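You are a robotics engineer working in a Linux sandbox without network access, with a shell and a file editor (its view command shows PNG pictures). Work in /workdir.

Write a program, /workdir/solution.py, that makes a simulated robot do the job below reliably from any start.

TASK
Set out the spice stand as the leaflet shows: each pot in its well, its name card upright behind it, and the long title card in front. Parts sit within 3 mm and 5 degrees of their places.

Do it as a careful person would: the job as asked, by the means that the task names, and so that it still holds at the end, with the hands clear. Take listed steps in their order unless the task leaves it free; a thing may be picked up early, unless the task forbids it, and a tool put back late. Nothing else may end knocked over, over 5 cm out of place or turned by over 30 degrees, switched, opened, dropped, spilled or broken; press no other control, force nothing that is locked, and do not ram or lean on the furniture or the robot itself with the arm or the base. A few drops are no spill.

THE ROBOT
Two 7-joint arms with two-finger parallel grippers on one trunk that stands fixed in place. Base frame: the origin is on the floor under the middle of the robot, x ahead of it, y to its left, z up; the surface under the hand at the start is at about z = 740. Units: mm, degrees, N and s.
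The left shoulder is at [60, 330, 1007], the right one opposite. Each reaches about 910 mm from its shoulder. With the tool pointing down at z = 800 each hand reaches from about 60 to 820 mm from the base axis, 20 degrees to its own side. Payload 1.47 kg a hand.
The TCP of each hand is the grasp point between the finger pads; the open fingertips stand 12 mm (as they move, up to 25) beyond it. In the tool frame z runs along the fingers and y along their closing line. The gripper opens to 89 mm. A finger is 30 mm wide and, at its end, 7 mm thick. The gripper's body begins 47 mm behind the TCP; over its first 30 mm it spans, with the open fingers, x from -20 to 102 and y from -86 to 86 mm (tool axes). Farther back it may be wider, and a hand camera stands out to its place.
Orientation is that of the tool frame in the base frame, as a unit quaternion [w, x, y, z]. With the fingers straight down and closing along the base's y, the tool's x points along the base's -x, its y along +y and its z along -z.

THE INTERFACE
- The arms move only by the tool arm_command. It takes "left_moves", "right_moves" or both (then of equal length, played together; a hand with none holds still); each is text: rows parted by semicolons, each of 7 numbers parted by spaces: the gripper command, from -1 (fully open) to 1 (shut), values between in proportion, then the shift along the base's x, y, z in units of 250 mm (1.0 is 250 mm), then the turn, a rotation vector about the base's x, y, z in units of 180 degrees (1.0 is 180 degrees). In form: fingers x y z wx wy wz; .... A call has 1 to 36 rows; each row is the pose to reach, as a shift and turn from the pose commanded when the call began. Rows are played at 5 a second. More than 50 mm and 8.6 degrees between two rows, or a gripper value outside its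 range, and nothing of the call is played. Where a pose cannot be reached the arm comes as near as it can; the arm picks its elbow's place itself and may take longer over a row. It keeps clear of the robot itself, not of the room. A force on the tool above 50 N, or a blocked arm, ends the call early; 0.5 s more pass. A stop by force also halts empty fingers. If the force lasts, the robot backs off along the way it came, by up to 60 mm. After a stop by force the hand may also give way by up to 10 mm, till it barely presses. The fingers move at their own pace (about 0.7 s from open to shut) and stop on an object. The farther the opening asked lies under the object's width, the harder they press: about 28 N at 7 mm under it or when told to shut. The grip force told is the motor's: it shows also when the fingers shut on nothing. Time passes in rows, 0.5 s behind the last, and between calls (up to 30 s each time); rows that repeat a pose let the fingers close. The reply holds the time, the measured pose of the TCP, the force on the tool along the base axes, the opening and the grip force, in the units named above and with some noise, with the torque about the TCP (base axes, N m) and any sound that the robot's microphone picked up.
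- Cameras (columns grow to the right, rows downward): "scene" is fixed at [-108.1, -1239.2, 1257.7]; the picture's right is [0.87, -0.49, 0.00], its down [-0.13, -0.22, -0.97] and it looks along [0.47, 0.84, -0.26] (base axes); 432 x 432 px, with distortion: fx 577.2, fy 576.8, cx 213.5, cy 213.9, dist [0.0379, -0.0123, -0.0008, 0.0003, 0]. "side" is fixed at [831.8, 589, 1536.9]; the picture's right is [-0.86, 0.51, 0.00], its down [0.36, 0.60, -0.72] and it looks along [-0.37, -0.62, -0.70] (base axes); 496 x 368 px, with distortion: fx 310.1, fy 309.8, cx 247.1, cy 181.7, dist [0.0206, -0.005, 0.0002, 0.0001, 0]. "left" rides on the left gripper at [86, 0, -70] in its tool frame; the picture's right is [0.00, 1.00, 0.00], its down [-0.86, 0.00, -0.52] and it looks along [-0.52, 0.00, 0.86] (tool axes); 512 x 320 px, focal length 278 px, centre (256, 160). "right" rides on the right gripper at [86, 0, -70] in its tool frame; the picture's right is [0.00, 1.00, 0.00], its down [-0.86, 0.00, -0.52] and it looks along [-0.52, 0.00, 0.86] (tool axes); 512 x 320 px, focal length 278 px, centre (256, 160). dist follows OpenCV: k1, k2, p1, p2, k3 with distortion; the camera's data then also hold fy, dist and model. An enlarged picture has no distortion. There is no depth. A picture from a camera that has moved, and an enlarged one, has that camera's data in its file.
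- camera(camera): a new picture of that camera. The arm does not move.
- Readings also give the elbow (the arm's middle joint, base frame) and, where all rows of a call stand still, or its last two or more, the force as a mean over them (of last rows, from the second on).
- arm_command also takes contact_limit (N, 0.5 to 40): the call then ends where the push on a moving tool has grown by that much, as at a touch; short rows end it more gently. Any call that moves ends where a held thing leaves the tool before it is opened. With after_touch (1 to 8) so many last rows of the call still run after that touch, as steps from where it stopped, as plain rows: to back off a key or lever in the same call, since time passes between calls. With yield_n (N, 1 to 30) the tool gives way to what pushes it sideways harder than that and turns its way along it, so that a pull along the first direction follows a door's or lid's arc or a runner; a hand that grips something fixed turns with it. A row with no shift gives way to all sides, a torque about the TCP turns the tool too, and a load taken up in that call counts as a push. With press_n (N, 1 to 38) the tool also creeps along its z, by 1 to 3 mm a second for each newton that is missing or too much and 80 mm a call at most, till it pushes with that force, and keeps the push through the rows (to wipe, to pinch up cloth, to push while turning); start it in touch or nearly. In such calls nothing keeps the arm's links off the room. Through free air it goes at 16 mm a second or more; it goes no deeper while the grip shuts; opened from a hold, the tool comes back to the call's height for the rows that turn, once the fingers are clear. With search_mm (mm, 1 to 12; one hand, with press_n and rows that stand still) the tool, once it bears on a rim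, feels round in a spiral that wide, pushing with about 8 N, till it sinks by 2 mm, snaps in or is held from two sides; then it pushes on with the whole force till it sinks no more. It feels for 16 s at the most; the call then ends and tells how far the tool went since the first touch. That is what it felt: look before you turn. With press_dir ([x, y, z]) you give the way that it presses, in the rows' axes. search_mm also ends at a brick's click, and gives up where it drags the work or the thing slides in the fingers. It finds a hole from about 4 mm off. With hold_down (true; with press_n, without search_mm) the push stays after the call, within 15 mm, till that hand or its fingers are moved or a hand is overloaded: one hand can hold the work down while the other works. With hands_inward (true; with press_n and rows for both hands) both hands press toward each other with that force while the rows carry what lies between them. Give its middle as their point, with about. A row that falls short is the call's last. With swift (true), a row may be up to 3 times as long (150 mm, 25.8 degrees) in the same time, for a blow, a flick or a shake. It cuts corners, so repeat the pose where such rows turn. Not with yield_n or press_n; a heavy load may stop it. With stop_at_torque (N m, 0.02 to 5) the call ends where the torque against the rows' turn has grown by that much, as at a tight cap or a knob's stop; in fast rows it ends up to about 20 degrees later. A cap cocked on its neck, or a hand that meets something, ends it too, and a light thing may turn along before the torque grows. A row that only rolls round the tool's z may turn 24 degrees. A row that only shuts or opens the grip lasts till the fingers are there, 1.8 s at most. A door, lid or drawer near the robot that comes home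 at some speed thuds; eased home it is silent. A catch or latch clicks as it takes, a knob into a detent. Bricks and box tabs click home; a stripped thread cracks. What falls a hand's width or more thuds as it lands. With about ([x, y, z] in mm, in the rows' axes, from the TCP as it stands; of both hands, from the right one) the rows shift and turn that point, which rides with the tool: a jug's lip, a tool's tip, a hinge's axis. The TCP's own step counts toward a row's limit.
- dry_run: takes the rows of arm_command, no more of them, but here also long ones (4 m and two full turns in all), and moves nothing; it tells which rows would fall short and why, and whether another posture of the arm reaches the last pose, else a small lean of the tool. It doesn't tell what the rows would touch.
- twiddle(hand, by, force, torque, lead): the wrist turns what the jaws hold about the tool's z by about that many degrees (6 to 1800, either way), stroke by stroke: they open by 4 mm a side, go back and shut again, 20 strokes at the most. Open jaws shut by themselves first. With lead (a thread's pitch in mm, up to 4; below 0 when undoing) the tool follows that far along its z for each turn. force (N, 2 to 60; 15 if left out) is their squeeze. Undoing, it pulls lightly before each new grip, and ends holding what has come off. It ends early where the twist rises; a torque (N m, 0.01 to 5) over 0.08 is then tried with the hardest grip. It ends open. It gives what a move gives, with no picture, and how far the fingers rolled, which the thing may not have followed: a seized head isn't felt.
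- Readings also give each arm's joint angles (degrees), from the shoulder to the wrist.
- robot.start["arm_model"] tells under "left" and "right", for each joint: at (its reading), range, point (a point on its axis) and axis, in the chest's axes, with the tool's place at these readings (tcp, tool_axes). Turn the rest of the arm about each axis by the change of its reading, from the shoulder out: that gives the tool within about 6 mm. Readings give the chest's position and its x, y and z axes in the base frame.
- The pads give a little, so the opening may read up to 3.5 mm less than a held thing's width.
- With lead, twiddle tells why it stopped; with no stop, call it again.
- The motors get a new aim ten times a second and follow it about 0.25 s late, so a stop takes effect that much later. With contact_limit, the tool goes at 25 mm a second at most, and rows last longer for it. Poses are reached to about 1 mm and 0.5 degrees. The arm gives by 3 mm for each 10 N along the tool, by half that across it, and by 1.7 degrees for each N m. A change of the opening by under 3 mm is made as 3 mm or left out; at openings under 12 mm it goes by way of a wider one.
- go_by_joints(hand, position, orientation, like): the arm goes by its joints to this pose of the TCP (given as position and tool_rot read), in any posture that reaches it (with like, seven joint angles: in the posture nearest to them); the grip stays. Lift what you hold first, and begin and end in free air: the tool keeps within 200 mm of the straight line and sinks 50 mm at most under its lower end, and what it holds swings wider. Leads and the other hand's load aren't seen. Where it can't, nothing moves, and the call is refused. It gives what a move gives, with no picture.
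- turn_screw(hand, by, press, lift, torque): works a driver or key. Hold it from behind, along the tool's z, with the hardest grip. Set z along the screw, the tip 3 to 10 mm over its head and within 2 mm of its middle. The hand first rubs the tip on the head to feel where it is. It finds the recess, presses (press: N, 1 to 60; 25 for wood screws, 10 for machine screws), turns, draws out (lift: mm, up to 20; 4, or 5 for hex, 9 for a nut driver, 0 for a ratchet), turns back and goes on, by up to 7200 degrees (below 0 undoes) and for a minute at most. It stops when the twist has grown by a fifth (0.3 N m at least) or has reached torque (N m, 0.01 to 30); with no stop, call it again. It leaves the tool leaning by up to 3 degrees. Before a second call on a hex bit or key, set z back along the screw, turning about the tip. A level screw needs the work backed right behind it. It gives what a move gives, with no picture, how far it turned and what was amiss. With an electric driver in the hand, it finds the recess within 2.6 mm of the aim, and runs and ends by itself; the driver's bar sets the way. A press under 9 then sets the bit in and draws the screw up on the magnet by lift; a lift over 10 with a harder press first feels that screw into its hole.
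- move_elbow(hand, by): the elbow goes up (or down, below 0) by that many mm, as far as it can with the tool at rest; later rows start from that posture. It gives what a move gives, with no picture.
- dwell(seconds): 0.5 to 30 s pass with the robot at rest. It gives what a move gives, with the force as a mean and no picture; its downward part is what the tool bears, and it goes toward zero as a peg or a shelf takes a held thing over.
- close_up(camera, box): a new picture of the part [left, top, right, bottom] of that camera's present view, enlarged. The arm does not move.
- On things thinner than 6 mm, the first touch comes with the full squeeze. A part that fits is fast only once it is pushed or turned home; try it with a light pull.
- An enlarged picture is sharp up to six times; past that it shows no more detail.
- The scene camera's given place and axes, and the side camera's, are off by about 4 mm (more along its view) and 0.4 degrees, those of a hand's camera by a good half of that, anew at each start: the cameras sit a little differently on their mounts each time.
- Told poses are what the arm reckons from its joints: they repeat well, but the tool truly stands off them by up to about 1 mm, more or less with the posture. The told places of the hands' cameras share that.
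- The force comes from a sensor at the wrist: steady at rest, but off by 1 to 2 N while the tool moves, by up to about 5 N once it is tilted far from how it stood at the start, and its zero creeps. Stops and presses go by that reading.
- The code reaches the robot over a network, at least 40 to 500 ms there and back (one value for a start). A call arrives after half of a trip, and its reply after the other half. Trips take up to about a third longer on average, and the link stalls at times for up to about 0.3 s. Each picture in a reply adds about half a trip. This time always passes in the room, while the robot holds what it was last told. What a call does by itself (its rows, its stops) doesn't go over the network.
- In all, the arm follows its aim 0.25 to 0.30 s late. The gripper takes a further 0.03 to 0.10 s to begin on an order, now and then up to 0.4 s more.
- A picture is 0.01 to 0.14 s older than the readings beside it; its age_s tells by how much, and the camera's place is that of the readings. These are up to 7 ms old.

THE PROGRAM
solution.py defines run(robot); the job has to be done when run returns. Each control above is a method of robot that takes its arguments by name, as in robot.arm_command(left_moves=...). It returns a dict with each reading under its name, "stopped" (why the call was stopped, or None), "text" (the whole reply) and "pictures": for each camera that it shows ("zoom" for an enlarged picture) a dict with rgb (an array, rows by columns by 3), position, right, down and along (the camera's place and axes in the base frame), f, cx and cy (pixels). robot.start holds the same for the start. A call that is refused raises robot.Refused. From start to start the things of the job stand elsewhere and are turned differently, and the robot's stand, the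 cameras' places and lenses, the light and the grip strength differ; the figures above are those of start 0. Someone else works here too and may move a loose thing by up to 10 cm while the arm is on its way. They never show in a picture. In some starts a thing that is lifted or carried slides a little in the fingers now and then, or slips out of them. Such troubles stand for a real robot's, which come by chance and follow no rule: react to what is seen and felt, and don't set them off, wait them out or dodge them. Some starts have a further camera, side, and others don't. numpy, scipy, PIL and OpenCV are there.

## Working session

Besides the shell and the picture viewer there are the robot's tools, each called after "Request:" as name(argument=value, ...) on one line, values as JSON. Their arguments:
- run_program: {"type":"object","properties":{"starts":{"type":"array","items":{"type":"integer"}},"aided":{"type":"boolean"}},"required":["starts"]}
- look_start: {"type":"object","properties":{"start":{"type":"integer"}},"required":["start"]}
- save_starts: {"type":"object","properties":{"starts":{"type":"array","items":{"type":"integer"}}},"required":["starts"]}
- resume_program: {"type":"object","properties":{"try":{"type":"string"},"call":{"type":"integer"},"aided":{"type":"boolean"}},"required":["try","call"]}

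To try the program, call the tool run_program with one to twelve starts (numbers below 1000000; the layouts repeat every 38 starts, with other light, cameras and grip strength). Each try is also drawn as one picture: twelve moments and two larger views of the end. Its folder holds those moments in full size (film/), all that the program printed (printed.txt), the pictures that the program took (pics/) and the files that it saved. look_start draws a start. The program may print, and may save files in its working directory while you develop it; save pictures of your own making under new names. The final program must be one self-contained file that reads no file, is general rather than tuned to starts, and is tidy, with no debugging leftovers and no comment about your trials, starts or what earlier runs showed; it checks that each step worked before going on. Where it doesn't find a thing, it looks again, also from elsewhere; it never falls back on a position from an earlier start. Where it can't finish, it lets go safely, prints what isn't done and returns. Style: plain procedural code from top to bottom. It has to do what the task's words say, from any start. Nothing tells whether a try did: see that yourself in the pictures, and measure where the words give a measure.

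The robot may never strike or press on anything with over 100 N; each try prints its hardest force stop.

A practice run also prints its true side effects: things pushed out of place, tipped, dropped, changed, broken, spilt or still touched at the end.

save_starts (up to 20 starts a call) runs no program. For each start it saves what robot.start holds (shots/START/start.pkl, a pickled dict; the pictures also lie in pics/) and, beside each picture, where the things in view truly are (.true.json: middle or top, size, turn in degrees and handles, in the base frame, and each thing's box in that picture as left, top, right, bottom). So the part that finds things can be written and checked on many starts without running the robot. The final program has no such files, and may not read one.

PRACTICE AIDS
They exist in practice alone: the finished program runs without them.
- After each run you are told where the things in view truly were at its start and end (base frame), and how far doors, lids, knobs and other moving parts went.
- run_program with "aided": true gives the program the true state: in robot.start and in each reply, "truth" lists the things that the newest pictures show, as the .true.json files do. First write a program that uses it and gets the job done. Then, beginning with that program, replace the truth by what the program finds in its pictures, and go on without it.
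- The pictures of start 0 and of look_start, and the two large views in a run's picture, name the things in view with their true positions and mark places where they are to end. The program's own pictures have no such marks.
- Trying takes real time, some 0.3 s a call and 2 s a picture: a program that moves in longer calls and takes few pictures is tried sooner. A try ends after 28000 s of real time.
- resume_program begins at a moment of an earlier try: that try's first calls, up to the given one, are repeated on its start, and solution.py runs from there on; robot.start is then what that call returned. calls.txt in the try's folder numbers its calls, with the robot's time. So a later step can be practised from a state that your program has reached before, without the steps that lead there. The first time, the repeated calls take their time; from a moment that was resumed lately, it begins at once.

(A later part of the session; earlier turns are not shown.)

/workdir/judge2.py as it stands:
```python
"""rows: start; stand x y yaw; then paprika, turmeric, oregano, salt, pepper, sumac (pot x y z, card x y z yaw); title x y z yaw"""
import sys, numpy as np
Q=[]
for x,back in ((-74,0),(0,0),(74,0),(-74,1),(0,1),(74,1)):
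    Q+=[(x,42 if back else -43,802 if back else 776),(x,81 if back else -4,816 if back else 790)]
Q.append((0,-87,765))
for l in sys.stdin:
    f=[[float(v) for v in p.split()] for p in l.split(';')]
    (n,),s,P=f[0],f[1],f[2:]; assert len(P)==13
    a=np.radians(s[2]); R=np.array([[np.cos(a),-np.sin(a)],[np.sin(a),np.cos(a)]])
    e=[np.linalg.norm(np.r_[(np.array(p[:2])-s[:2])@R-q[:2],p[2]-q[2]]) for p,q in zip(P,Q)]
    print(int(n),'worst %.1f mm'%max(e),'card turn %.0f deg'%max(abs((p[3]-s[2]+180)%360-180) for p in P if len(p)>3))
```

View /workdir/runs/064_start400/film.png

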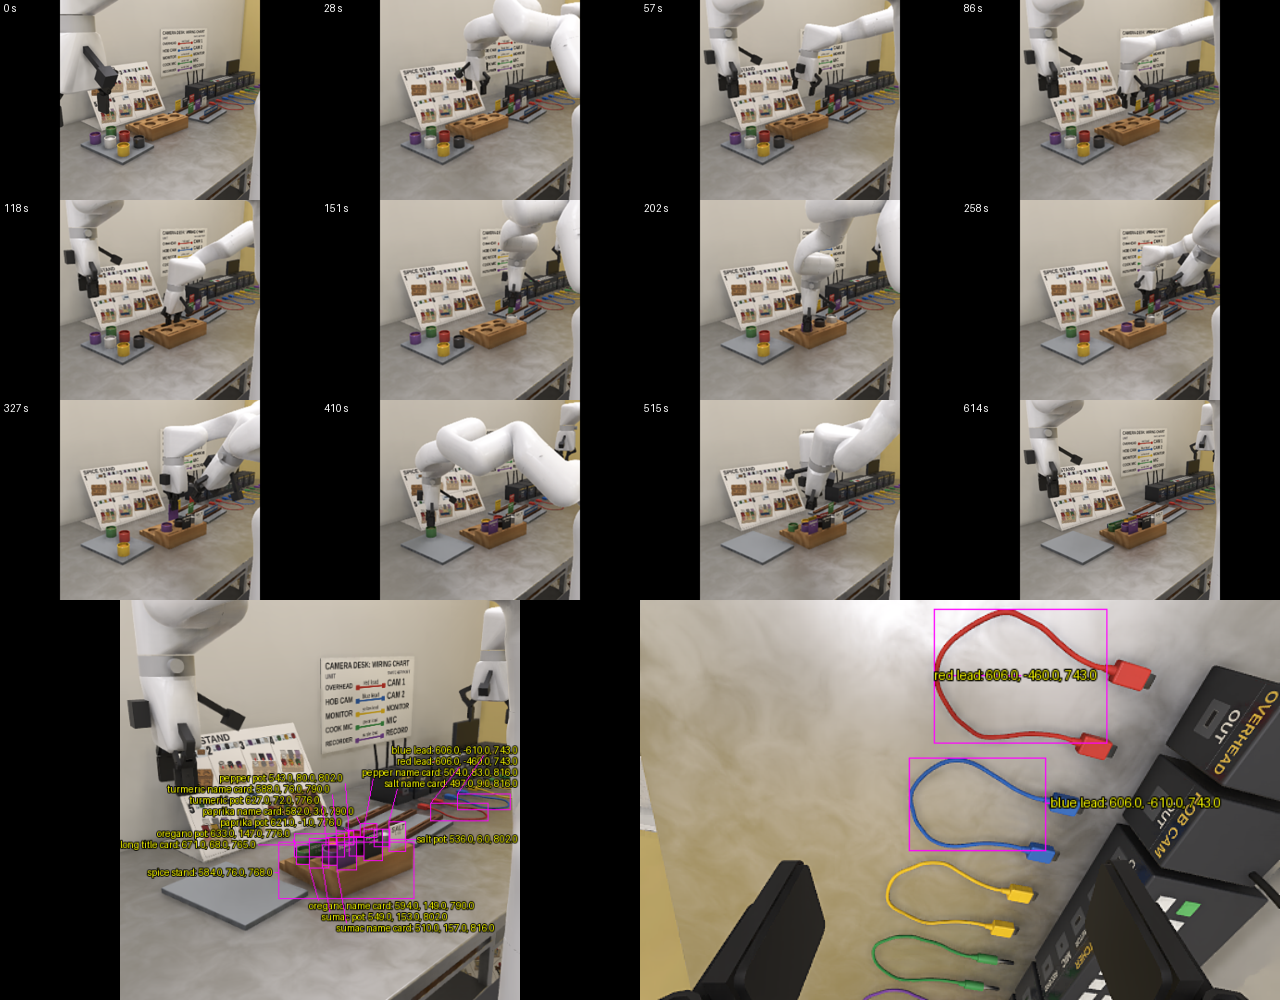

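Request:
run_program(starts=[412,413,414,415,416,417,418,419,420,421,422,423])

```text
start 412: the program ran to its end; ended at 683 s after 297 calls; force stops 0; side effects: none; picture: runs/065_start412/film.png
truly, at the start (base frame, mm): spice stand middle [646.0, 117.0, 768.0], turned -93.0 degrees; paprika pot middle [663.0, 305.0, 771.0], turned -84.0 degrees; paprika name card middle [759.0, -216.0, 785.0], turned -95.0 degrees; turmeric pot middle [575.0, 378.0, 771.0], turned -84.0 degrees; turmeric name card middle [773.0, -73.0, 785.0], turned -95.0 degrees; oregano pot middle [743.0, 313.0, 771.0], turned -84.0 degrees; oregano name card middle [693.0, -66.0, 785.0], turned -95.0 degrees; salt pot middle [655.0, 386.0, 771.0], turned -84.0 degrees; salt name card middle [680.0, -209.0, 785.0], turned -95.0 degrees; pepper pot middle [584.0, 296.0, 771.0], turned -84.0 degrees; pepper name card middle [766.0, -145.0, 785.0], turned -95.0 degrees; sumac pot middle [743.0, 399.0, 771.0], turned 39.0 degrees; sumac name card middle [686.0, -137.0, 785.0], turned -95.0 degrees; long title card middle [607.0, -130.0, 771.0], turned -95.0 degrees; grey card board middle [686.0, -137.0, 752.0], turned -95.0 degrees; grey pot board middle [659.0, 346.0, 746.0], turned -84.0 degrees
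truly, at the end (base frame, mm): spice stand middle [606.0, 116.0, 768.0], turned -94.0 degrees; paprika pot middle [567.0, 192.0, 776.0], turned -96.0 degrees; paprika name card middle [607.0, 189.0, 790.0], turned -94.0 degrees; turmeric pot middle [562.0, 118.0, 776.0], turned -108.0 degrees; turmeric name card middle [602.0, 115.0, 790.0], turned -94.0 degrees; oregano pot middle [557.0, 45.0, 776.0], turned -120.0 degrees; oregano name card middle [597.0, 44.0, 790.0], turned -94.0 degrees; salt pot middle [652.0, 186.0, 802.0], turned -96.0 degrees; salt name card middle [691.0, 183.0, 816.0], turned -94.0 degrees; pepper pot middle [647.0, 113.0, 802.0], turned -98.0 degrees; pepper name card middle [687.0, 110.0, 816.0], turned -94.0 degrees; sumac pot middle [642.0, 40.0, 802.0], turned 4.0 degrees; sumac name card middle [682.0, 38.0, 816.0], turned -94.0 degrees; long title card middle [519.0, 122.0, 765.0], turned -94.0 degrees; red lead middle [606.0, -410.0, 743.0]; blue lead middle [606.0, -560.0, 743.0]
The spice stand is set out.

start 413: the program ran to its end; ended at 666 s after 302 calls; force stops 0; side effects: none; picture: runs/065_start413/film.png
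truly, at the start (base frame, mm): spice stand middle [669.0, 69.0, 768.0], turned -91.0 degrees; paprika pot middle [677.0, 267.0, 771.0], turned -82.0 degrees; paprika name card middle [773.0, -264.0, 785.0], turned -83.0 degrees; turmeric pot middle [585.0, 337.0, 771.0], turned -82.0 degrees; turmeric name card middle [755.0, -121.0, 785.0], turned -83.0 degrees; oregano pot middle [768.0, 267.0, 771.0], turned 34.0 degrees; oregano name card middle [676.0, -130.0, 785.0], turned -83.0 degrees; salt pot middle [664.0, 349.0, 771.0], turned -82.0 degrees; salt name card middle [693.0, -273.0, 785.0], turned -83.0 degrees; pepper pot middle [581.0, 250.0, 771.0], turned -89.0 degrees; pepper name card middle [764.0, -192.0, 785.0], turned -83.0 degrees; sumac pot middle [761.0, 375.0, 771.0], turned -103.0 degrees; sumac name card middle [685.0, -202.0, 785.0], turned -83.0 degrees; long title card middle [605.0, -211.0, 771.0], turned -83.0 degrees; blue lead middle [606.0, -610.0, 743.0]; yellow lead middle [606.0, -760.0, 743.0]
truly, at the end (base frame, mm): spice stand middle [627.0, 67.0, 768.0], turned -91.0 degrees; paprika pot middle [585.0, 141.0, 776.0], turned -81.0 degrees; paprika name card middle [624.0, 140.0, 790.0], turned -91.0 degrees; turmeric pot middle [583.0, 68.0, 776.0], turned -114.0 degrees; turmeric name card middle [624.0, 67.0, 790.0], turned -91.0 degrees; oregano pot middle [582.0, -6.0, 776.0], turned 31.0 degrees; oregano name card middle [621.0, -6.0, 790.0], turned -91.0 degrees; salt pot middle [669.0, 140.0, 802.0], turned -101.0 degrees; salt name card middle [709.0, 138.0, 816.0], turned -91.0 degrees; pepper pot middle [668.0, 66.0, 802.0], turned -110.0 degrees; pepper name card middle [708.0, 66.0, 816.0], turned -91.0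 degrees; sumac pot middle [667.0, -7.0, 802.0], turned -126.0 degrees; sumac name card middle [706.0, -7.0, 816.0], turned -91.0 degrees; long title card middle [540.0, 69.0, 765.0], turned -91.0 degrees; red lead middle [606.0, -460.0, 743.0]; blue lead middle [606.0, -610.0, 743.0]
The spice stand is set out.

start 414: the program ran to its end; ended at 513 s after 287 calls; force stops 0; side effects: none; picture: runs/065_start414/film.png
truly, at the start (base frame, mm): spice stand middle [595.0, 58.0, 768.0], turned -94.0 degrees; paprika pot middle [623.0, 259.0, 771.0], turned -102.0 degrees; paprika name card middle [705.0, -268.0, 785.0], turned -91.0 degrees; turmeric pot middle [562.0, 355.0, 771.0], turned -102.0 degrees; turmeric name card middle [708.0, -124.0, 785.0], turned -91.0 degrees; oregano pot middle [713.0, 232.0, 771.0], turned -168.0 degrees; oregano name card middle [628.0, -122.0, 785.0], turned -91.0 degrees; salt pot middle [651.0, 328.0, 771.0], turned 13.0 degrees; salt name card middle [625.0, -266.0, 785.0], turned -91.0 degrees; pepper pot middle [543.0, 265.0, 771.0], turned -31.0 degrees; pepper name card middle [707.0, -196.0, 785.0], turned -91.0 degrees; sumac pot middle [718.0, 323.0, 771.0], turned -102.0 degrees; sumac name card middle [627.0, -194.0, 785.0], turned -91.0 degrees; long title card middle [547.0, -193.0, 771.0], turned -91.0 degrees; blue lead middle [556.0, -610.0, 743.0]; yellow lead middle [556.0, -760.0, 743.0]
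truly, at the end (base frame, mm): spice stand middle [595.0, 58.0, 768.0], turned -94.0 degrees; paprika pot middle [556.0, 134.0, 776.0], turned -115.0 degrees; paprika name card middle [595.0, 132.0, 790.0], turned -94.0 degrees; turmeric pot middle [552.0, 61.0, 776.0], turned -135.0 degrees; turmeric name card middle [591.0, 58.0, 790.0], turned -94.0 degrees; oregano pot middle [547.0, -13.0, 776.0], turned -172.0 degrees; oregano name card middle [587.0, -15.0, 790.0], turned -93.0 degrees; salt pot middle [641.0, 129.0, 802.0], turned 8.0 degrees; salt name card middle [680.0, 128.0, 816.0], turned -93.0 degrees; pepper pot middle [636.0, 56.0, 802.0], turned -44.0 degrees; pepper name card middle [675.0, 54.0, 816.0], turned -94.0 degrees; sumac pot middle [632.0, -19.0, 802.0], turned -135.0 degrees; sumac name card middle [671.0, -21.0, 816.0], turned -94.0 degrees; long title card middle [508.0, 63.0, 765.0], turned -94.0 degrees; red lead middle [556.0, -460.0, 743.0]; red plug middle [665.0, -498.0, 747.0], turned -90.0 degrees
The spice stand is set out.

start 415: the program ran to its end; ended at 652 s after 277 calls; force stops 0; side effects: none; picture: runs/065_start415/film.png
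truly, at the start (base frame, mm): spice stand middle [618.0, 67.0, 768.0], turned -85.0 degrees; paprika pot middle [652.0, 271.0, 771.0], turned 165.0 degrees; paprika name card middle [725.0, -268.0, 785.0], turned -85.0 degrees; turmeric pot middle [561.0, 358.0, 771.0], turned -86.0 degrees; turmeric name card middle [714.0, -125.0, 785.0], turned -85.0 degrees; oregano pot middle [726.0, 287.0, 771.0], turned -86.0 degrees; oregano name card middle [634.0, -131.0, 785.0], turned -85.0 degrees; salt pot middle [645.0, 356.0, 771.0], turned -56.0 degrees; salt name card middle [646.0, -275.0, 785.0], turned -85.0 degrees; pepper pot middle [567.0, 276.0, 771.0], turned -86.0 degrees; pepper name card middle [720.0, -196.0, 785.0], turned -85.0 degrees; sumac pot middle [721.0, 369.0, 771.0], turned -86.0 degrees; sumac name card middle [640.0, -203.0, 785.0], turned -85.0 degrees; long title card middle [560.0, -209.0, 771.0], turned -85.0 degrees; grey pot board middle [644.0, 323.0, 746.0], turned -86.0 degrees; blue lead middle [556.0, -610.0, 743.0]
truly, at the end (base frame, mm): spice stand middle [584.0, 67.0, 768.0], turned -85.0 degrees; paprika pot middle [535.0, 137.0, 776.0], turned 150.0 degrees; paprika name card middle [573.0, 141.0, 790.0], turned -85.0 degrees; turmeric pot middle [541.0, 63.0, 776.0], turned -120.0 degrees; turmeric name card middle [580.0, 67.0, 790.0], turned -85.0 degrees; oregano pot middle [547.0, -10.0, 776.0], turned -111.0 degrees; oregano name card middle [586.0, -7.0, 790.0], turned -85.0 degrees; salt pot middle [620.0, 144.0, 802.0], turned -71.0 degrees; salt name card middle [659.0, 147.0, 816.0], turned -85.0 degrees; pepper pot middle [625.0, 70.0, 802.0], turned -106.0 degrees; pepper name card middle [665.0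, 74.0, 816.0], turned -86.0 degrees; sumac pot middle [631.0, -3.0, 802.0], turned -121.0 degrees; sumac name card middle [670.0, 0.0, 816.0], turned -85.0 degrees; long title card middle [497.0, 60.0, 765.0], turned -85.0 degrees; red lead middle [556.0, -460.0, 743.0]; red plug middle [665.0, -498.0, 747.0], turned -90.0 degrees
The spice stand is set out.

start 416: the program ran to its end; ended at 555 s after 301 calls; force stops 0; side effects: none; picture: runs/065_start416/film.png
truly, at the start (base frame, mm): spice stand middle [692.0, -81.0, 768.0], turned -92.0 degrees; paprika pot middle [673.0, 135.0, 771.0], turned 114.0 degrees; paprika name card middle [743.0, -446.0, 785.0], turned -96.0 degrees; turmeric pot middle [608.0, 204.0, 771.0], turned -89.0 degrees; turmeric name card middle [758.0, -303.0, 785.0], turned -96.0 degrees; oregano pot middle [769.0, 124.0, 771.0], turned -89.0 degrees; oregano name card middle [678.0, -295.0, 785.0], turned -96.0 degrees; salt pot middle [672.0, 208.0, 771.0], turned 0.0 degrees; salt name card middle [664.0, -438.0, 785.0], turned -96.0 degrees; pepper pot middle [609.0, 122.0, 771.0], turned -89.0 degrees; pepper name card middle [751.0, -374.0, 785.0], turned -96.0 degrees; sumac pot middle [759.0, 190.0, 771.0], turned 175.0 degrees; sumac name card middle [671.0, -366.0, 785.0], turned -96.0 degrees; long title card middle [592.0, -358.0, 771.0], turned -96.0 degrees
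truly, at the end (base frame, mm): spice stand middle [654.0, -76.0, 768.0], turned -91.0 degrees; paprika pot middle [611.0, -2.0, 776.0], turned 106.0 degrees; paprika name card middle [651.0, -3.0, 790.0], turned -91.0 degrees; turmeric pot middle [610.0, -75.0, 776.0], turned -109.0 degrees; turmeric name card middle [650.0, -76.0, 790.0], turned -91.0 degrees; oregano pot middle [608.0, -148.0, 776.0], turned -92.0 degrees; oregano name card middle [648.0, -148.0, 790.0], turned -91.0 degrees; salt pot middle [696.0, -3.0, 802.0], turned -9.0 degrees; salt name card middle [735.0, -4.0, 816.0], turned -91.0 degrees; pepper pot middle [695.0, -76.0, 802.0], turned -129.0 degrees; pepper name card middle [734.0, -77.0, 816.0], turned -91.0 degrees; sumac pot middle [693.0, -150.0, 802.0], turned 112.0 degrees; sumac name card middle [733.0, -150.0, 816.0], turned -91.0 degrees; long title card middle [566.0, -75.0, 765.0], turned -91.0 degrees; red lead middle [606.0, -610.0, 743.0]; grey card board middle [671.0, -366.0, 752.0], turned -96.0 degrees
The spice stand is set out.

start 417: the program ran to its end; ended at 587 s after 283 calls; force stops 0; side effects: none; picture: runs/065_start417/film.png
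truly, at the start (base frame, mm): spice stand middle [660.0, -32.0, 768.0], turned -96.0 degrees; paprika pot middle [662.0, 166.0, 771.0], turned -89.0 degrees; paprika name card middle [750.0, -359.0, 785.0], turned -90.0 degrees; turmeric pot middle [572.0, 230.0, 771.0], turned 37.0 degrees; turmeric name card middle [749.0, -215.0, 785.0], turned -90.0 degrees; oregano pot middle [742.0, 168.0, 771.0], turned -89.0 degrees; oregano name card middle [669.0, -216.0, 785.0], turned -90.0 degrees; salt pot middle [660.0, 248.0, 771.0], turned -89.0 degrees; salt name card middle [670.0, -360.0, 785.0], turned -90.0 degrees; pepper pot middle [582.0, 164.0, 771.0], turned -89.0 degrees; pepper name card middle [749.0, -287.0, 785.0], turned -90.0 degrees; sumac pot middle [730.0, 247.0, 771.0], turned -74.0 degrees; sumac name card middle [669.0, -288.0, 785.0], turned -90.0 degrees; long title card middle [589.0, -288.0, 771.0], turned -90.0 degrees; red lead middle [606.0, -560.0, 743.0]; blue lead middle [606.0, -710.0, 743.0]
truly, at the end (base frame, mm): spice stand middle [622.0, -30.0, 768.0], turned -96.0 degrees; paprika pot middle [586.0, 47.0, 776.0], turned -93.0 degrees; paprika name card middle [626.0, 44.0, 790.0], turned -96.0 degrees; turmeric pot middle [579.0, -26.0, 776.0], turned 11.0 degrees; turmeric name card middle [618.0, -30.0, 790.0], turned -96.0 degrees; oregano pot middle [572.0, -100.0, 776.0], turned -114.0 degrees; oregano name card middle [611.0, -104.0, 790.0], turned -96.0 degrees; salt pot middle [672.0, 40.0, 802.0], turned -94.0 degrees; salt name card middle [710.0, 36.0, 816.0], turned -96.0 degrees; pepper pot middle [664.0, -35.0, 802.0], turned -132.0 degrees; pepper name card middle [703.0, -38.0, 816.0], turned -96.0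 degrees; sumac pot middle [656.0, -108.0, 802.0], turned -139.0 degrees; sumac name card middle [695.0, -112.0, 816.0], turned -96.0 degrees; long title card middle [536.0, -22.0, 765.0], turned -96.0 degrees; red lead middle [606.0, -560.0, 743.0]; red plug middle [715.0, -523.0, 747.0], turned -90.0 degrees
The spice stand is set out.

start 418: the program ran to its end; ended at 502 s after 290 calls; force stops 0; side effects: none; picture: runs/065_start418/film.png
truly, at the start (base frame, mm): spice stand middle [627.0, 5.0, 768.0], turned -86.0 degrees; paprika pot middle [646.0, 225.0, 771.0], turned -83.0 degrees; paprika name card middle [704.0, -343.0, 785.0], turned -94.0 degrees; turmeric pot middle [556.0, 296.0, 771.0], turned -83.0 degrees; turmeric name card middle [713.0, -199.0, 785.0], turned -94.0 degrees; oregano pot middle [725.0, 235.0, 771.0], turned -83.0 degrees; oregano name card middle [633.0, -194.0, 785.0], turned -94.0 degrees; salt pot middle [619.0, 306.0, 771.0], turned -83.0 degrees; salt name card middle [624.0, -338.0, 785.0], turned -94.0 degrees; pepper pot middle [566.0, 215.0, 771.0], turned -83.0 degrees; pepper name card middle [708.0, -271.0, 785.0], turned -94.0 degrees; sumac pot middle [715.0, 316.0, 771.0], turned -83.0 degrees; sumac name card middle [629.0, -266.0, 785.0], turned -94.0 degrees; long title card middle [549.0, -261.0, 771.0], turned -94.0 degrees; grey pot board middle [640.0, 266.0, 746.0], turned -83.0 degrees; blue lead middle [556.0, -660.0, 743.0]
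truly, at the end (base frame, mm): spice stand middle [627.0, 5.0, 768.0], turned -86.0 degrees; paprika pot middle [579.0, 75.0, 776.0], turned -99.0 degrees; paprika name card middle [618.0, 78.0, 790.0], turned -86.0 degrees; turmeric pot middle [584.0, 1.0, 776.0], turned -109.0 degrees; turmeric name card middle [623.0, 5.0, 790.0], turned -86.0 degrees; oregano pot middle [588.0, -71.0, 776.0], turned -103.0 degrees; oregano name card middle [628.0, -69.0, 790.0], turned -86.0 degrees; salt pot middle [663.0, 82.0, 802.0], turned -100.0 degrees; salt name card middle [703.0, 84.0, 816.0], turned -86.0 degrees; pepper pot middle [668.0, 7.0, 802.0], turned -95.0 degrees; pepper name card middle [707.0, 10.0, 816.0], turned -86.0 degrees; sumac pot middle [674.0, -66.0, 802.0], turned -129.0 degrees; sumac name card middle [713.0, -64.0, 816.0], turned -86.0 degrees; long title card middle [540.0, -1.0, 765.0], turned -86.0 degrees; red lead middle [556.0, -510.0, 743.0]; red plug middle [665.0, -472.0, 747.0], turned -90.0 degrees
The spice stand is set out.

start 419: the program ran to its end; ended at 559 s after 295 calls; force stops 0; side effects: none; picture: runs/065_start419/film.png
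truly, at the start (base frame, mm): spice stand middle [682.0, 75.0, 768.0], turned -91.0 degrees; paprika pot middle [698.0, 262.0, 771.0], turned -89.0 degrees; paprika name card middle [770.0, -283.0, 785.0], turned -86.0 degrees; turmeric pot middle [616.0, 342.0, 771.0], turned -89.0 degrees; turmeric name card middle [761.0, -140.0, 785.0], turned -86.0 degrees; oregano pot middle [781.0, 257.0, 771.0], turned -99.0 degrees; oregano name card middle [681.0, -145.0, 785.0], turned -86.0 degrees; salt pot middle [696.0, 344.0, 771.0], turned -89.0 degrees; salt name card middle [690.0, -289.0, 785.0], turned -86.0 degrees; pepper pot middle [618.0, 261.0, 771.0], turned -89.0 degrees; pepper name card middle [766.0, -212.0, 785.0], turned -86.0 degrees; sumac pot middle [776.0, 345.0, 771.0], turned -89.0 degrees; sumac name card middle [686.0, -217.0, 785.0], turned -86.0 degrees; long title card middle [606.0, -222.0, 771.0], turned -86.0 degrees; blue lead middle [606.0, -610.0, 743.0]; red lead middle [606.0, -460.0, 743.0]
truly, at the end (base frame, mm): spice stand middle [566.0, 85.0, 768.0], turned -89.0 degrees; paprika pot middle [521.0, 158.0, 776.0], turned -118.0 degrees; paprika name card middle [560.0, 159.0, 790.0], turned -89.0 degrees; turmeric pot middle [523.0, 84.0, 776.0], turned -118.0 degrees; turmeric name card middle [562.0, 85.0, 790.0], turned -89.0 degrees; oregano pot middle [525.0, 10.0, 776.0], turned -98.0 degrees; oregano name card middle [564.0, 11.0, 790.0], turned -89.0 degrees; salt pot middle [607.0, 160.0, 802.0], turned -107.0 degrees; salt name card middle [645.0, 161.0, 816.0], turned -89.0 degrees; pepper pot middle [609.0, 85.0, 802.0], turned -108.0 degrees; pepper name card middle [647.0, 87.0, 816.0], turned -89.0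 degrees; sumac pot middle [610.0, 12.0, 802.0], turned -98.0 degrees; sumac name card middle [649.0, 12.0, 816.0], turned -89.0 degrees; long title card middle [479.0, 83.0, 765.0], turned -89.0 degrees; red lead middle [606.0, -460.0, 743.0]; blue lead middle [606.0, -610.0, 743.0]
Trouble: the stand is not where it was.
The spice stand is set out.

start 420: the program ran to its end; ended at 542 s after 288 calls; force stops 0; side effects: none; picture: runs/065_start420/film.png
truly, at the start (base frame, mm): spice stand middle [615.0, 116.0, 768.0], turned -89.0 degrees; paprika pot middle [628.0, 319.0, 771.0], turned -78.0 degrees; paprika name card middle [690.0, -209.0, 785.0], turned -95.0 degrees; turmeric pot middle [519.0, 392.0, 771.0], turned -169.0 degrees; turmeric name card middle [702.0, -65.0, 785.0], turned -95.0 degrees; oregano pot middle [706.0, 336.0, 771.0], turned -78.0 degrees; oregano name card middle [622.0, -59.0, 785.0], turned -95.0 degrees; salt pot middle [597.0, 404.0, 771.0], turned 160.0 degrees; salt name card middle [610.0, -202.0, 785.0], turned -95.0 degrees; pepper pot middle [550.0, 302.0, 771.0], turned -78.0 degrees; pepper name card middle [696.0, -137.0, 785.0], turned -95.0 degrees; sumac pot middle [700.0, 416.0, 771.0], turned -77.0 degrees; sumac name card middle [616.0, -131.0, 785.0], turned -95.0 degrees; long title card middle [536.0, -124.0, 771.0], turned -95.0 degrees; blue lead middle [556.0, -560.0, 743.0]; yellow lead middle [556.0, -710.0, 743.0]
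truly, at the end (base frame, mm): spice stand middle [583.0, 111.0, 768.0], turned -91.0 degrees; paprika pot middle [540.0, 185.0, 776.0], turned -98.0 degrees; paprika name card middle [580.0, 185.0, 790.0], turned -91.0 degrees; turmeric pot middle [540.0, 111.0, 776.0], turned 151.0 degrees; turmeric name card middle [578.0, 111.0, 790.0], turned -91.0 degrees; oregano pot middle [538.0, 37.0, 776.0], turned -109.0 degrees; oregano name card middle [578.0, 37.0, 790.0], turned -91.0 degrees; salt pot middle [625.0, 184.0, 802.0], turned 130.0 degrees; salt name card middle [665.0, 184.0, 816.0], turned -91.0 degrees; pepper pot middle [625.0, 110.0, 802.0], turned -87.0 degrees; pepper name card middle [664.0, 110.0, 816.0], turned -91.0 degrees; sumac pot middle [623.0, 36.0, 802.0], turned -118.0 degrees; sumac name card middle [663.0, 36.0, 816.0], turned -91.0 degrees; long title card middle [496.0, 112.0, 765.0], turned -91.0 degrees; red lead middle [556.0, -410.0, 743.0]; blue lead middle [556.0, -560.0, 743.0]
The spice stand is set out.

start 421: the program ran to its end; ended at 510 s after 289 calls; force stops 0; side effects: none; picture: runs/065_start421/film.png
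truly, at the start (base frame, mm): spice stand middle [665.0, -48.0, 768.0], turned -87.0 degrees; paprika pot middle [684.0, 160.0, 771.0], turned 70.0 degrees; paprika name card middle [754.0, -381.0, 785.0], turned -84.0 degrees; turmeric pot middle [610.0, 225.0, 771.0], turned -85.0 degrees; turmeric name card middle [740.0, -238.0, 785.0], turned -84.0 degrees; oregano pot middle [777.0, 158.0, 771.0], turned -85.0 degrees; oregano name card middle [660.0, -246.0, 785.0], turned -84.0 degrees; salt pot middle [681.0, 240.0, 771.0], turned 82.0 degrees; salt name card middle [674.0, -389.0, 785.0], turned -84.0 degrees; pepper pot middle [617.0, 143.0, 771.0], turned -85.0 degrees; pepper name card middle [747.0, -309.0, 785.0], turned -84.0 degrees; sumac pot middle [769.0, 240.0, 771.0], turned -85.0 degrees; sumac name card middle [667.0, -317.0, 785.0], turned -84.0 degrees; long title card middle [588.0, -325.0, 771.0], turned -84.0 degrees; grey pot board middle [693.0, 191.0, 746.0], turned -85.0 degrees; grey card board middle [667.0, -317.0, 752.0], turned -84.0 degrees
truly, at the end (base frame, mm): spice stand middle [621.0, -50.0, 768.0], turned -86.0 degrees; paprika pot middle [572.0, 20.0, 776.0], turned 55.0 degrees; paprika name card middle [612.0, 23.0, 790.0], turned -85.0 degrees; turmeric pot middle [578.0, -52.0, 776.0], turned -110.0 degrees; turmeric name card middle [617.0, -50.0, 790.0], turned -86.0 degrees; oregano pot middle [582.0, -126.0, 776.0], turned -113.0 degrees; oregano name card middle [622.0, -123.0, 790.0], turned -87.0 degrees; salt pot middle [657.0, 27.0, 802.0], turned 68.0 degrees; salt name card middle [696.0, 29.0, 816.0], turned -86.0 degrees; pepper pot middle [662.0, -46.0, 802.0], turned -119.0 degrees; pepper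 name card middle [701.0, -44.0, 816.0], turned -86.0 degrees; sumac pot middle [667.0, -120.0, 802.0], turned -151.0 degrees; sumac name card middle [706.0, -117.0, 816.0], turned -86.0 degrees; long title card middle [534.0, -56.0, 765.0], turned -86.0 degrees; red lead middle [606.0, -560.0, 743.0]; red plug middle [715.0, -523.0, 747.0], turned -90.0 degrees
The spice stand is set out.

start 422: the program ran to its end; ended at 523 s after 280 calls; force stops 0; side effects: none; picture: runs/065_start422/film.png
truly, at the start (base frame, mm): spice stand middle [670.0, -42.0, 768.0], turned -90.0 degrees; paprika pot middle [675.0, 170.0, 771.0], turned -98.0 degrees; paprika name card middle [723.0, -380.0, 785.0], turned -99.0 degrees; turmeric pot middle [607.0, 263.0, 771.0], turned -98.0 degrees; turmeric name card middle [747.0, -238.0, 785.0], turned -99.0 degrees; oregano pot middle [750.0, 174.0, 771.0], turned 23.0 degrees; oregano name card middle [668.0, -225.0, 785.0], turned -99.0 degrees; salt pot middle [687.0, 251.0, 771.0], turned -98.0 degrees; salt name card middle [645.0, -367.0, 785.0], turned -99.0 degrees; pepper pot middle [596.0, 191.0, 771.0], turned -98.0 degrees; pepper name card middle [735.0, -309.0, 785.0], turned -99.0 degrees; sumac pot middle [766.0, 240.0, 771.0], turned -98.0 degrees; sumac name card middle [656.0, -296.0, 785.0], turned -99.0 degrees; long title card middle [577.0, -283.0, 771.0], turned -99.0 degrees; grey pot board middle [681.0, 211.0, 746.0], turned -98.0 degrees; red lead middle [606.0, -560.0, 743.0]
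truly, at the end (base frame, mm): spice stand middle [635.0, -39.0, 768.0], turned -89.0 degrees; paprika pot middle [591.0, 35.0, 776.0], turned -109.0 degrees; paprika name card middle [630.0, 35.0, 790.0], turned -89.0 degrees; turmeric pot middle [593.0, -39.0, 776.0], turned -127.0 degrees; turmeric name card middle [631.0, -39.0, 790.0], turned -89.0 degrees; oregano pot middle [593.0, -113.0, 776.0], turned 24.0 degrees; oregano name card middle [632.0, -113.0, 790.0], turned -89.0 degrees; salt pot middle [676.0, 36.0, 802.0], turned -117.0 degrees; salt name card middle [715.0, 37.0, 816.0], turned -89.0 degrees; pepper pot middle [677.0, -38.0, 802.0], turned -138.0 degrees; pepper name card middle [716.0, -38.0, 816.0], turned -89.0 degrees; sumac pot middle [678.0, -112.0, 802.0], turned -165.0 degrees; sumac name card middle [717.0, -112.0, 816.0], turned -89.0 degrees; long title card middle [548.0, -40.0, 765.0], turned -89.0 degrees; red lead middle [606.0, -560.0, 743.0]; red plug middle [715.0, -523.0, 747.0], turned -90.0 degrees
The spice stand is set out.

start 423: the program ran to its end; ended at 551 s after 290 calls; force stops 0; side effects: none; picture: runs/065_start423/film.png
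truly, at the start (base frame, mm): spice stand middle [685.0, 27.0, 768.0], turned -91.0 degrees; paprika pot middle [660.0, 234.0, 771.0], turned -107.0 degrees; paprika name card middle [774.0, -310.0, 785.0], turned -84.0 degrees; turmeric pot middle [607.0, 335.0, 771.0], turned -107.0 degrees; turmeric name card middle [760.0, -167.0, 785.0], turned -84.0 degrees; oregano pot middle [737.0, 211.0, 771.0], turned -107.0 degrees; oregano name card middle [680.0, -175.0, 785.0], turned -84.0 degrees; salt pot middle [684.0, 312.0, 771.0], turned -107.0 degrees; salt name card middle [695.0, -318.0, 785.0], turned -84.0 degrees; pepper pot middle [592.0, 247.0, 771.0], turned 85.0 degrees; pepper name card middle [767.0, -239.0, 785.0], turned -84.0 degrees; sumac pot middle [760.0, 290.0, 771.0], turned -107.0 degrees; sumac name card middle [687.0, -247.0, 785.0], turned -84.0 degrees; long title card middle [608.0, -254.0, 771.0], turned -84.0 degrees; grey pot board middle [672.0, 273.0, 746.0], turned -107.0 degrees; blue lead middle [606.0, -660.0, 743.0]
truly, at the end (base frame, mm): spice stand middle [650.0, 25.0, 768.0], turned -92.0 degrees; paprika pot middle [608.0, 99.0, 776.0], turned -127.0 degrees; paprika name card middle [648.0, 98.0, 790.0], turned -91.0 degrees; turmeric pot middle [606.0, 26.0, 776.0], turned -138.0 degrees; turmeric name card middle [646.0, 25.0, 790.0], turned -92.0 degrees; oregano pot middle [604.0, -48.0, 776.0], turned -150.0 degrees; oregano name card middle [644.0, -48.0, 790.0], turned -92.0 degrees; salt pot middle [693.0, 97.0, 802.0], turned -125.0 degrees; salt name card middle [732.0, 95.0, 816.0], turned -91.0 degrees; pepper pot middle [691.0, 24.0, 802.0], turned 84.0 degrees; pepper name card middle [730.0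, 22.0, 816.0], turned -91.0 degrees; sumac pot middle [689.0, -50.0, 802.0], turned -132.0 degrees; sumac name card middle [728.0, -50.0, 816.0], turned -92.0 degrees; long title card middle [563.0, 28.0, 765.0], turned -92.0 degrees; red lead middle [606.0, -510.0, 743.0]; red plug middle [715.0, -473.0, 747.0], turned -90.0 degrees
The spice stand is set out.
```

```bash
cd /workdir && python3 judge2.py <<'EOF'
412;606 116 -94;567 192 776;607 189 790 -94;562 118 776;602 115 790 -94;557 45 776;597 44 790 -94;652 186 802;691 183 816 -94;647 113 802;687 110 816 -94;642 40 802;682 38 816 -94;519 122 765 -94
413;627 67 -91;585 141 776;624 140 790 -91;583 68 776;624 67 790 -91;582 -6 776;621 -6 790 -91;669 140 802;709 138 816 -91;668 66 802;708 66 816 -91;667 -7 802;706 -7 816 -91;540 69 765 -91
414;595 58 -94;556 134 776;595 132 790 -94;552 61 776;591 58 790 -94;547 -13 776;587 -15 790 -93;641 129 802;680 128 816 -93;636 56 802;675 54 816 -94;632 -19 802;671 -21 816 -94;508 63 765 -94
415;584 67 -85;535 137 776;573 141 790 -85;541 63 776;580 67 790 -85;547 -10 776;586 -7 790 -85;620 144 802;659 147 816 -85;625 70 802;665 74 816 -86;631 -3 802;670 0 816 -85;497 60 765 -85
416;654 -76 -91;611 -2 776;651 -3 790 -91;610 -75 776;650 -76 790 -91;608 -148 776;648 -148 790 -91;696 -3 802;735 -4 816 -91;695 -76 802;734 -77 816 -91;693 -150 802;733 -150 816 -91;566 -75 765 -91
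417;622 -30 -96;586 47 776;626 44 790 -96;579 -26 776;618 -30 790 -96;572 -100 776;611 -104 790 -96;672 40 802;710 36 816 -96;664 -35 802;703 -38 816 -96;656 -108 802;695 -112 816 -96;536 -22 765 -96
418;627 5 -86;579 75 776;618 78 790 -86;584 1 776;623 5 790 -86;588 -71 776;628 -69 790 -86;663 82 802;703 84 816 -86;668 7 802;707 10 816 -86;674 -66 802;713 -64 816 -86;540 -1 765 -86
419;566 85 -89;521 158 776;560 159 790 -89;523 84 776;562 85 790 -89;525 10 776;564 11 790 -89;607 160 802;645 161 816 -89;609 85 802;647 87 816 -89;610 12 802;649 12 816 -89;479 83 765 -89
420;583 111 -91;540 185 776;580 185 790 -91;540 111 776;578 111 790 -91;538 37 776;578 37 790 -91;625 184 802;665 184 816 -91;625 110 802;664 110 816 -91;623 36 802;663 36 816 -91;496 112 765 -91
421;621 -50 -86;572 20 776;612 23 790 -85;578 -52 776;617 -50 790 -86;582 -126 776;622 -123 790 -87;657 27 802;696 29 816 -86;662 -46 802;701 -44 816 -86;667 -120 802;706 -117 816 -86;534 -56 765 -86
422;635 -39 -89;591 35 776;630 35 790 -89;593 -39 776;631 -39 790 -89;593 -113 776;632 -113 790 -89;676 36 802;715 37 816 -89;677 -38 802;716 -38 816 -89;678 -112 802;717 -112 816 -89;548 -40 765 -89
423;650 25 -92;608 99 776;648 98 790 -91;606 26 776;646 25 790 -92;604 -48 776;644 -48 790 -92;693 97 802;732 95 816 -91;691 24 802;730 22 816 -91;689 -50 802;728 -50 816 -92;563 28 765 -92
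EOF
md5sum solution.py final_2.py
```

```text
412 worst 1.5 mm card turn 0 deg
413 worst 1.6 mm card turn 0 deg
414 worst 2.1 mm card turn 1 deg
415 worst 1.3 mm card turn 1 deg
416 worst 2.1 mm card turn 0 deg
417 worst 1.5 mm card turn 0 deg
418 worst 1.5 mm card turn 0 deg
419 worst 1.2 mm card turn 0 deg
420 worst 1.5 mm card turn 0 deg
421 worst 1.5 mm card turn 1 deg
422 worst 1.2 mm card turn 0 deg
423 worst 2.2 mm card turn 1 deg
1f3d4234cd4aa6bc68066469f35b5bab  solution.py
1f3d4234cd4aa6bc68066469f35b5bab  final_2.py
```

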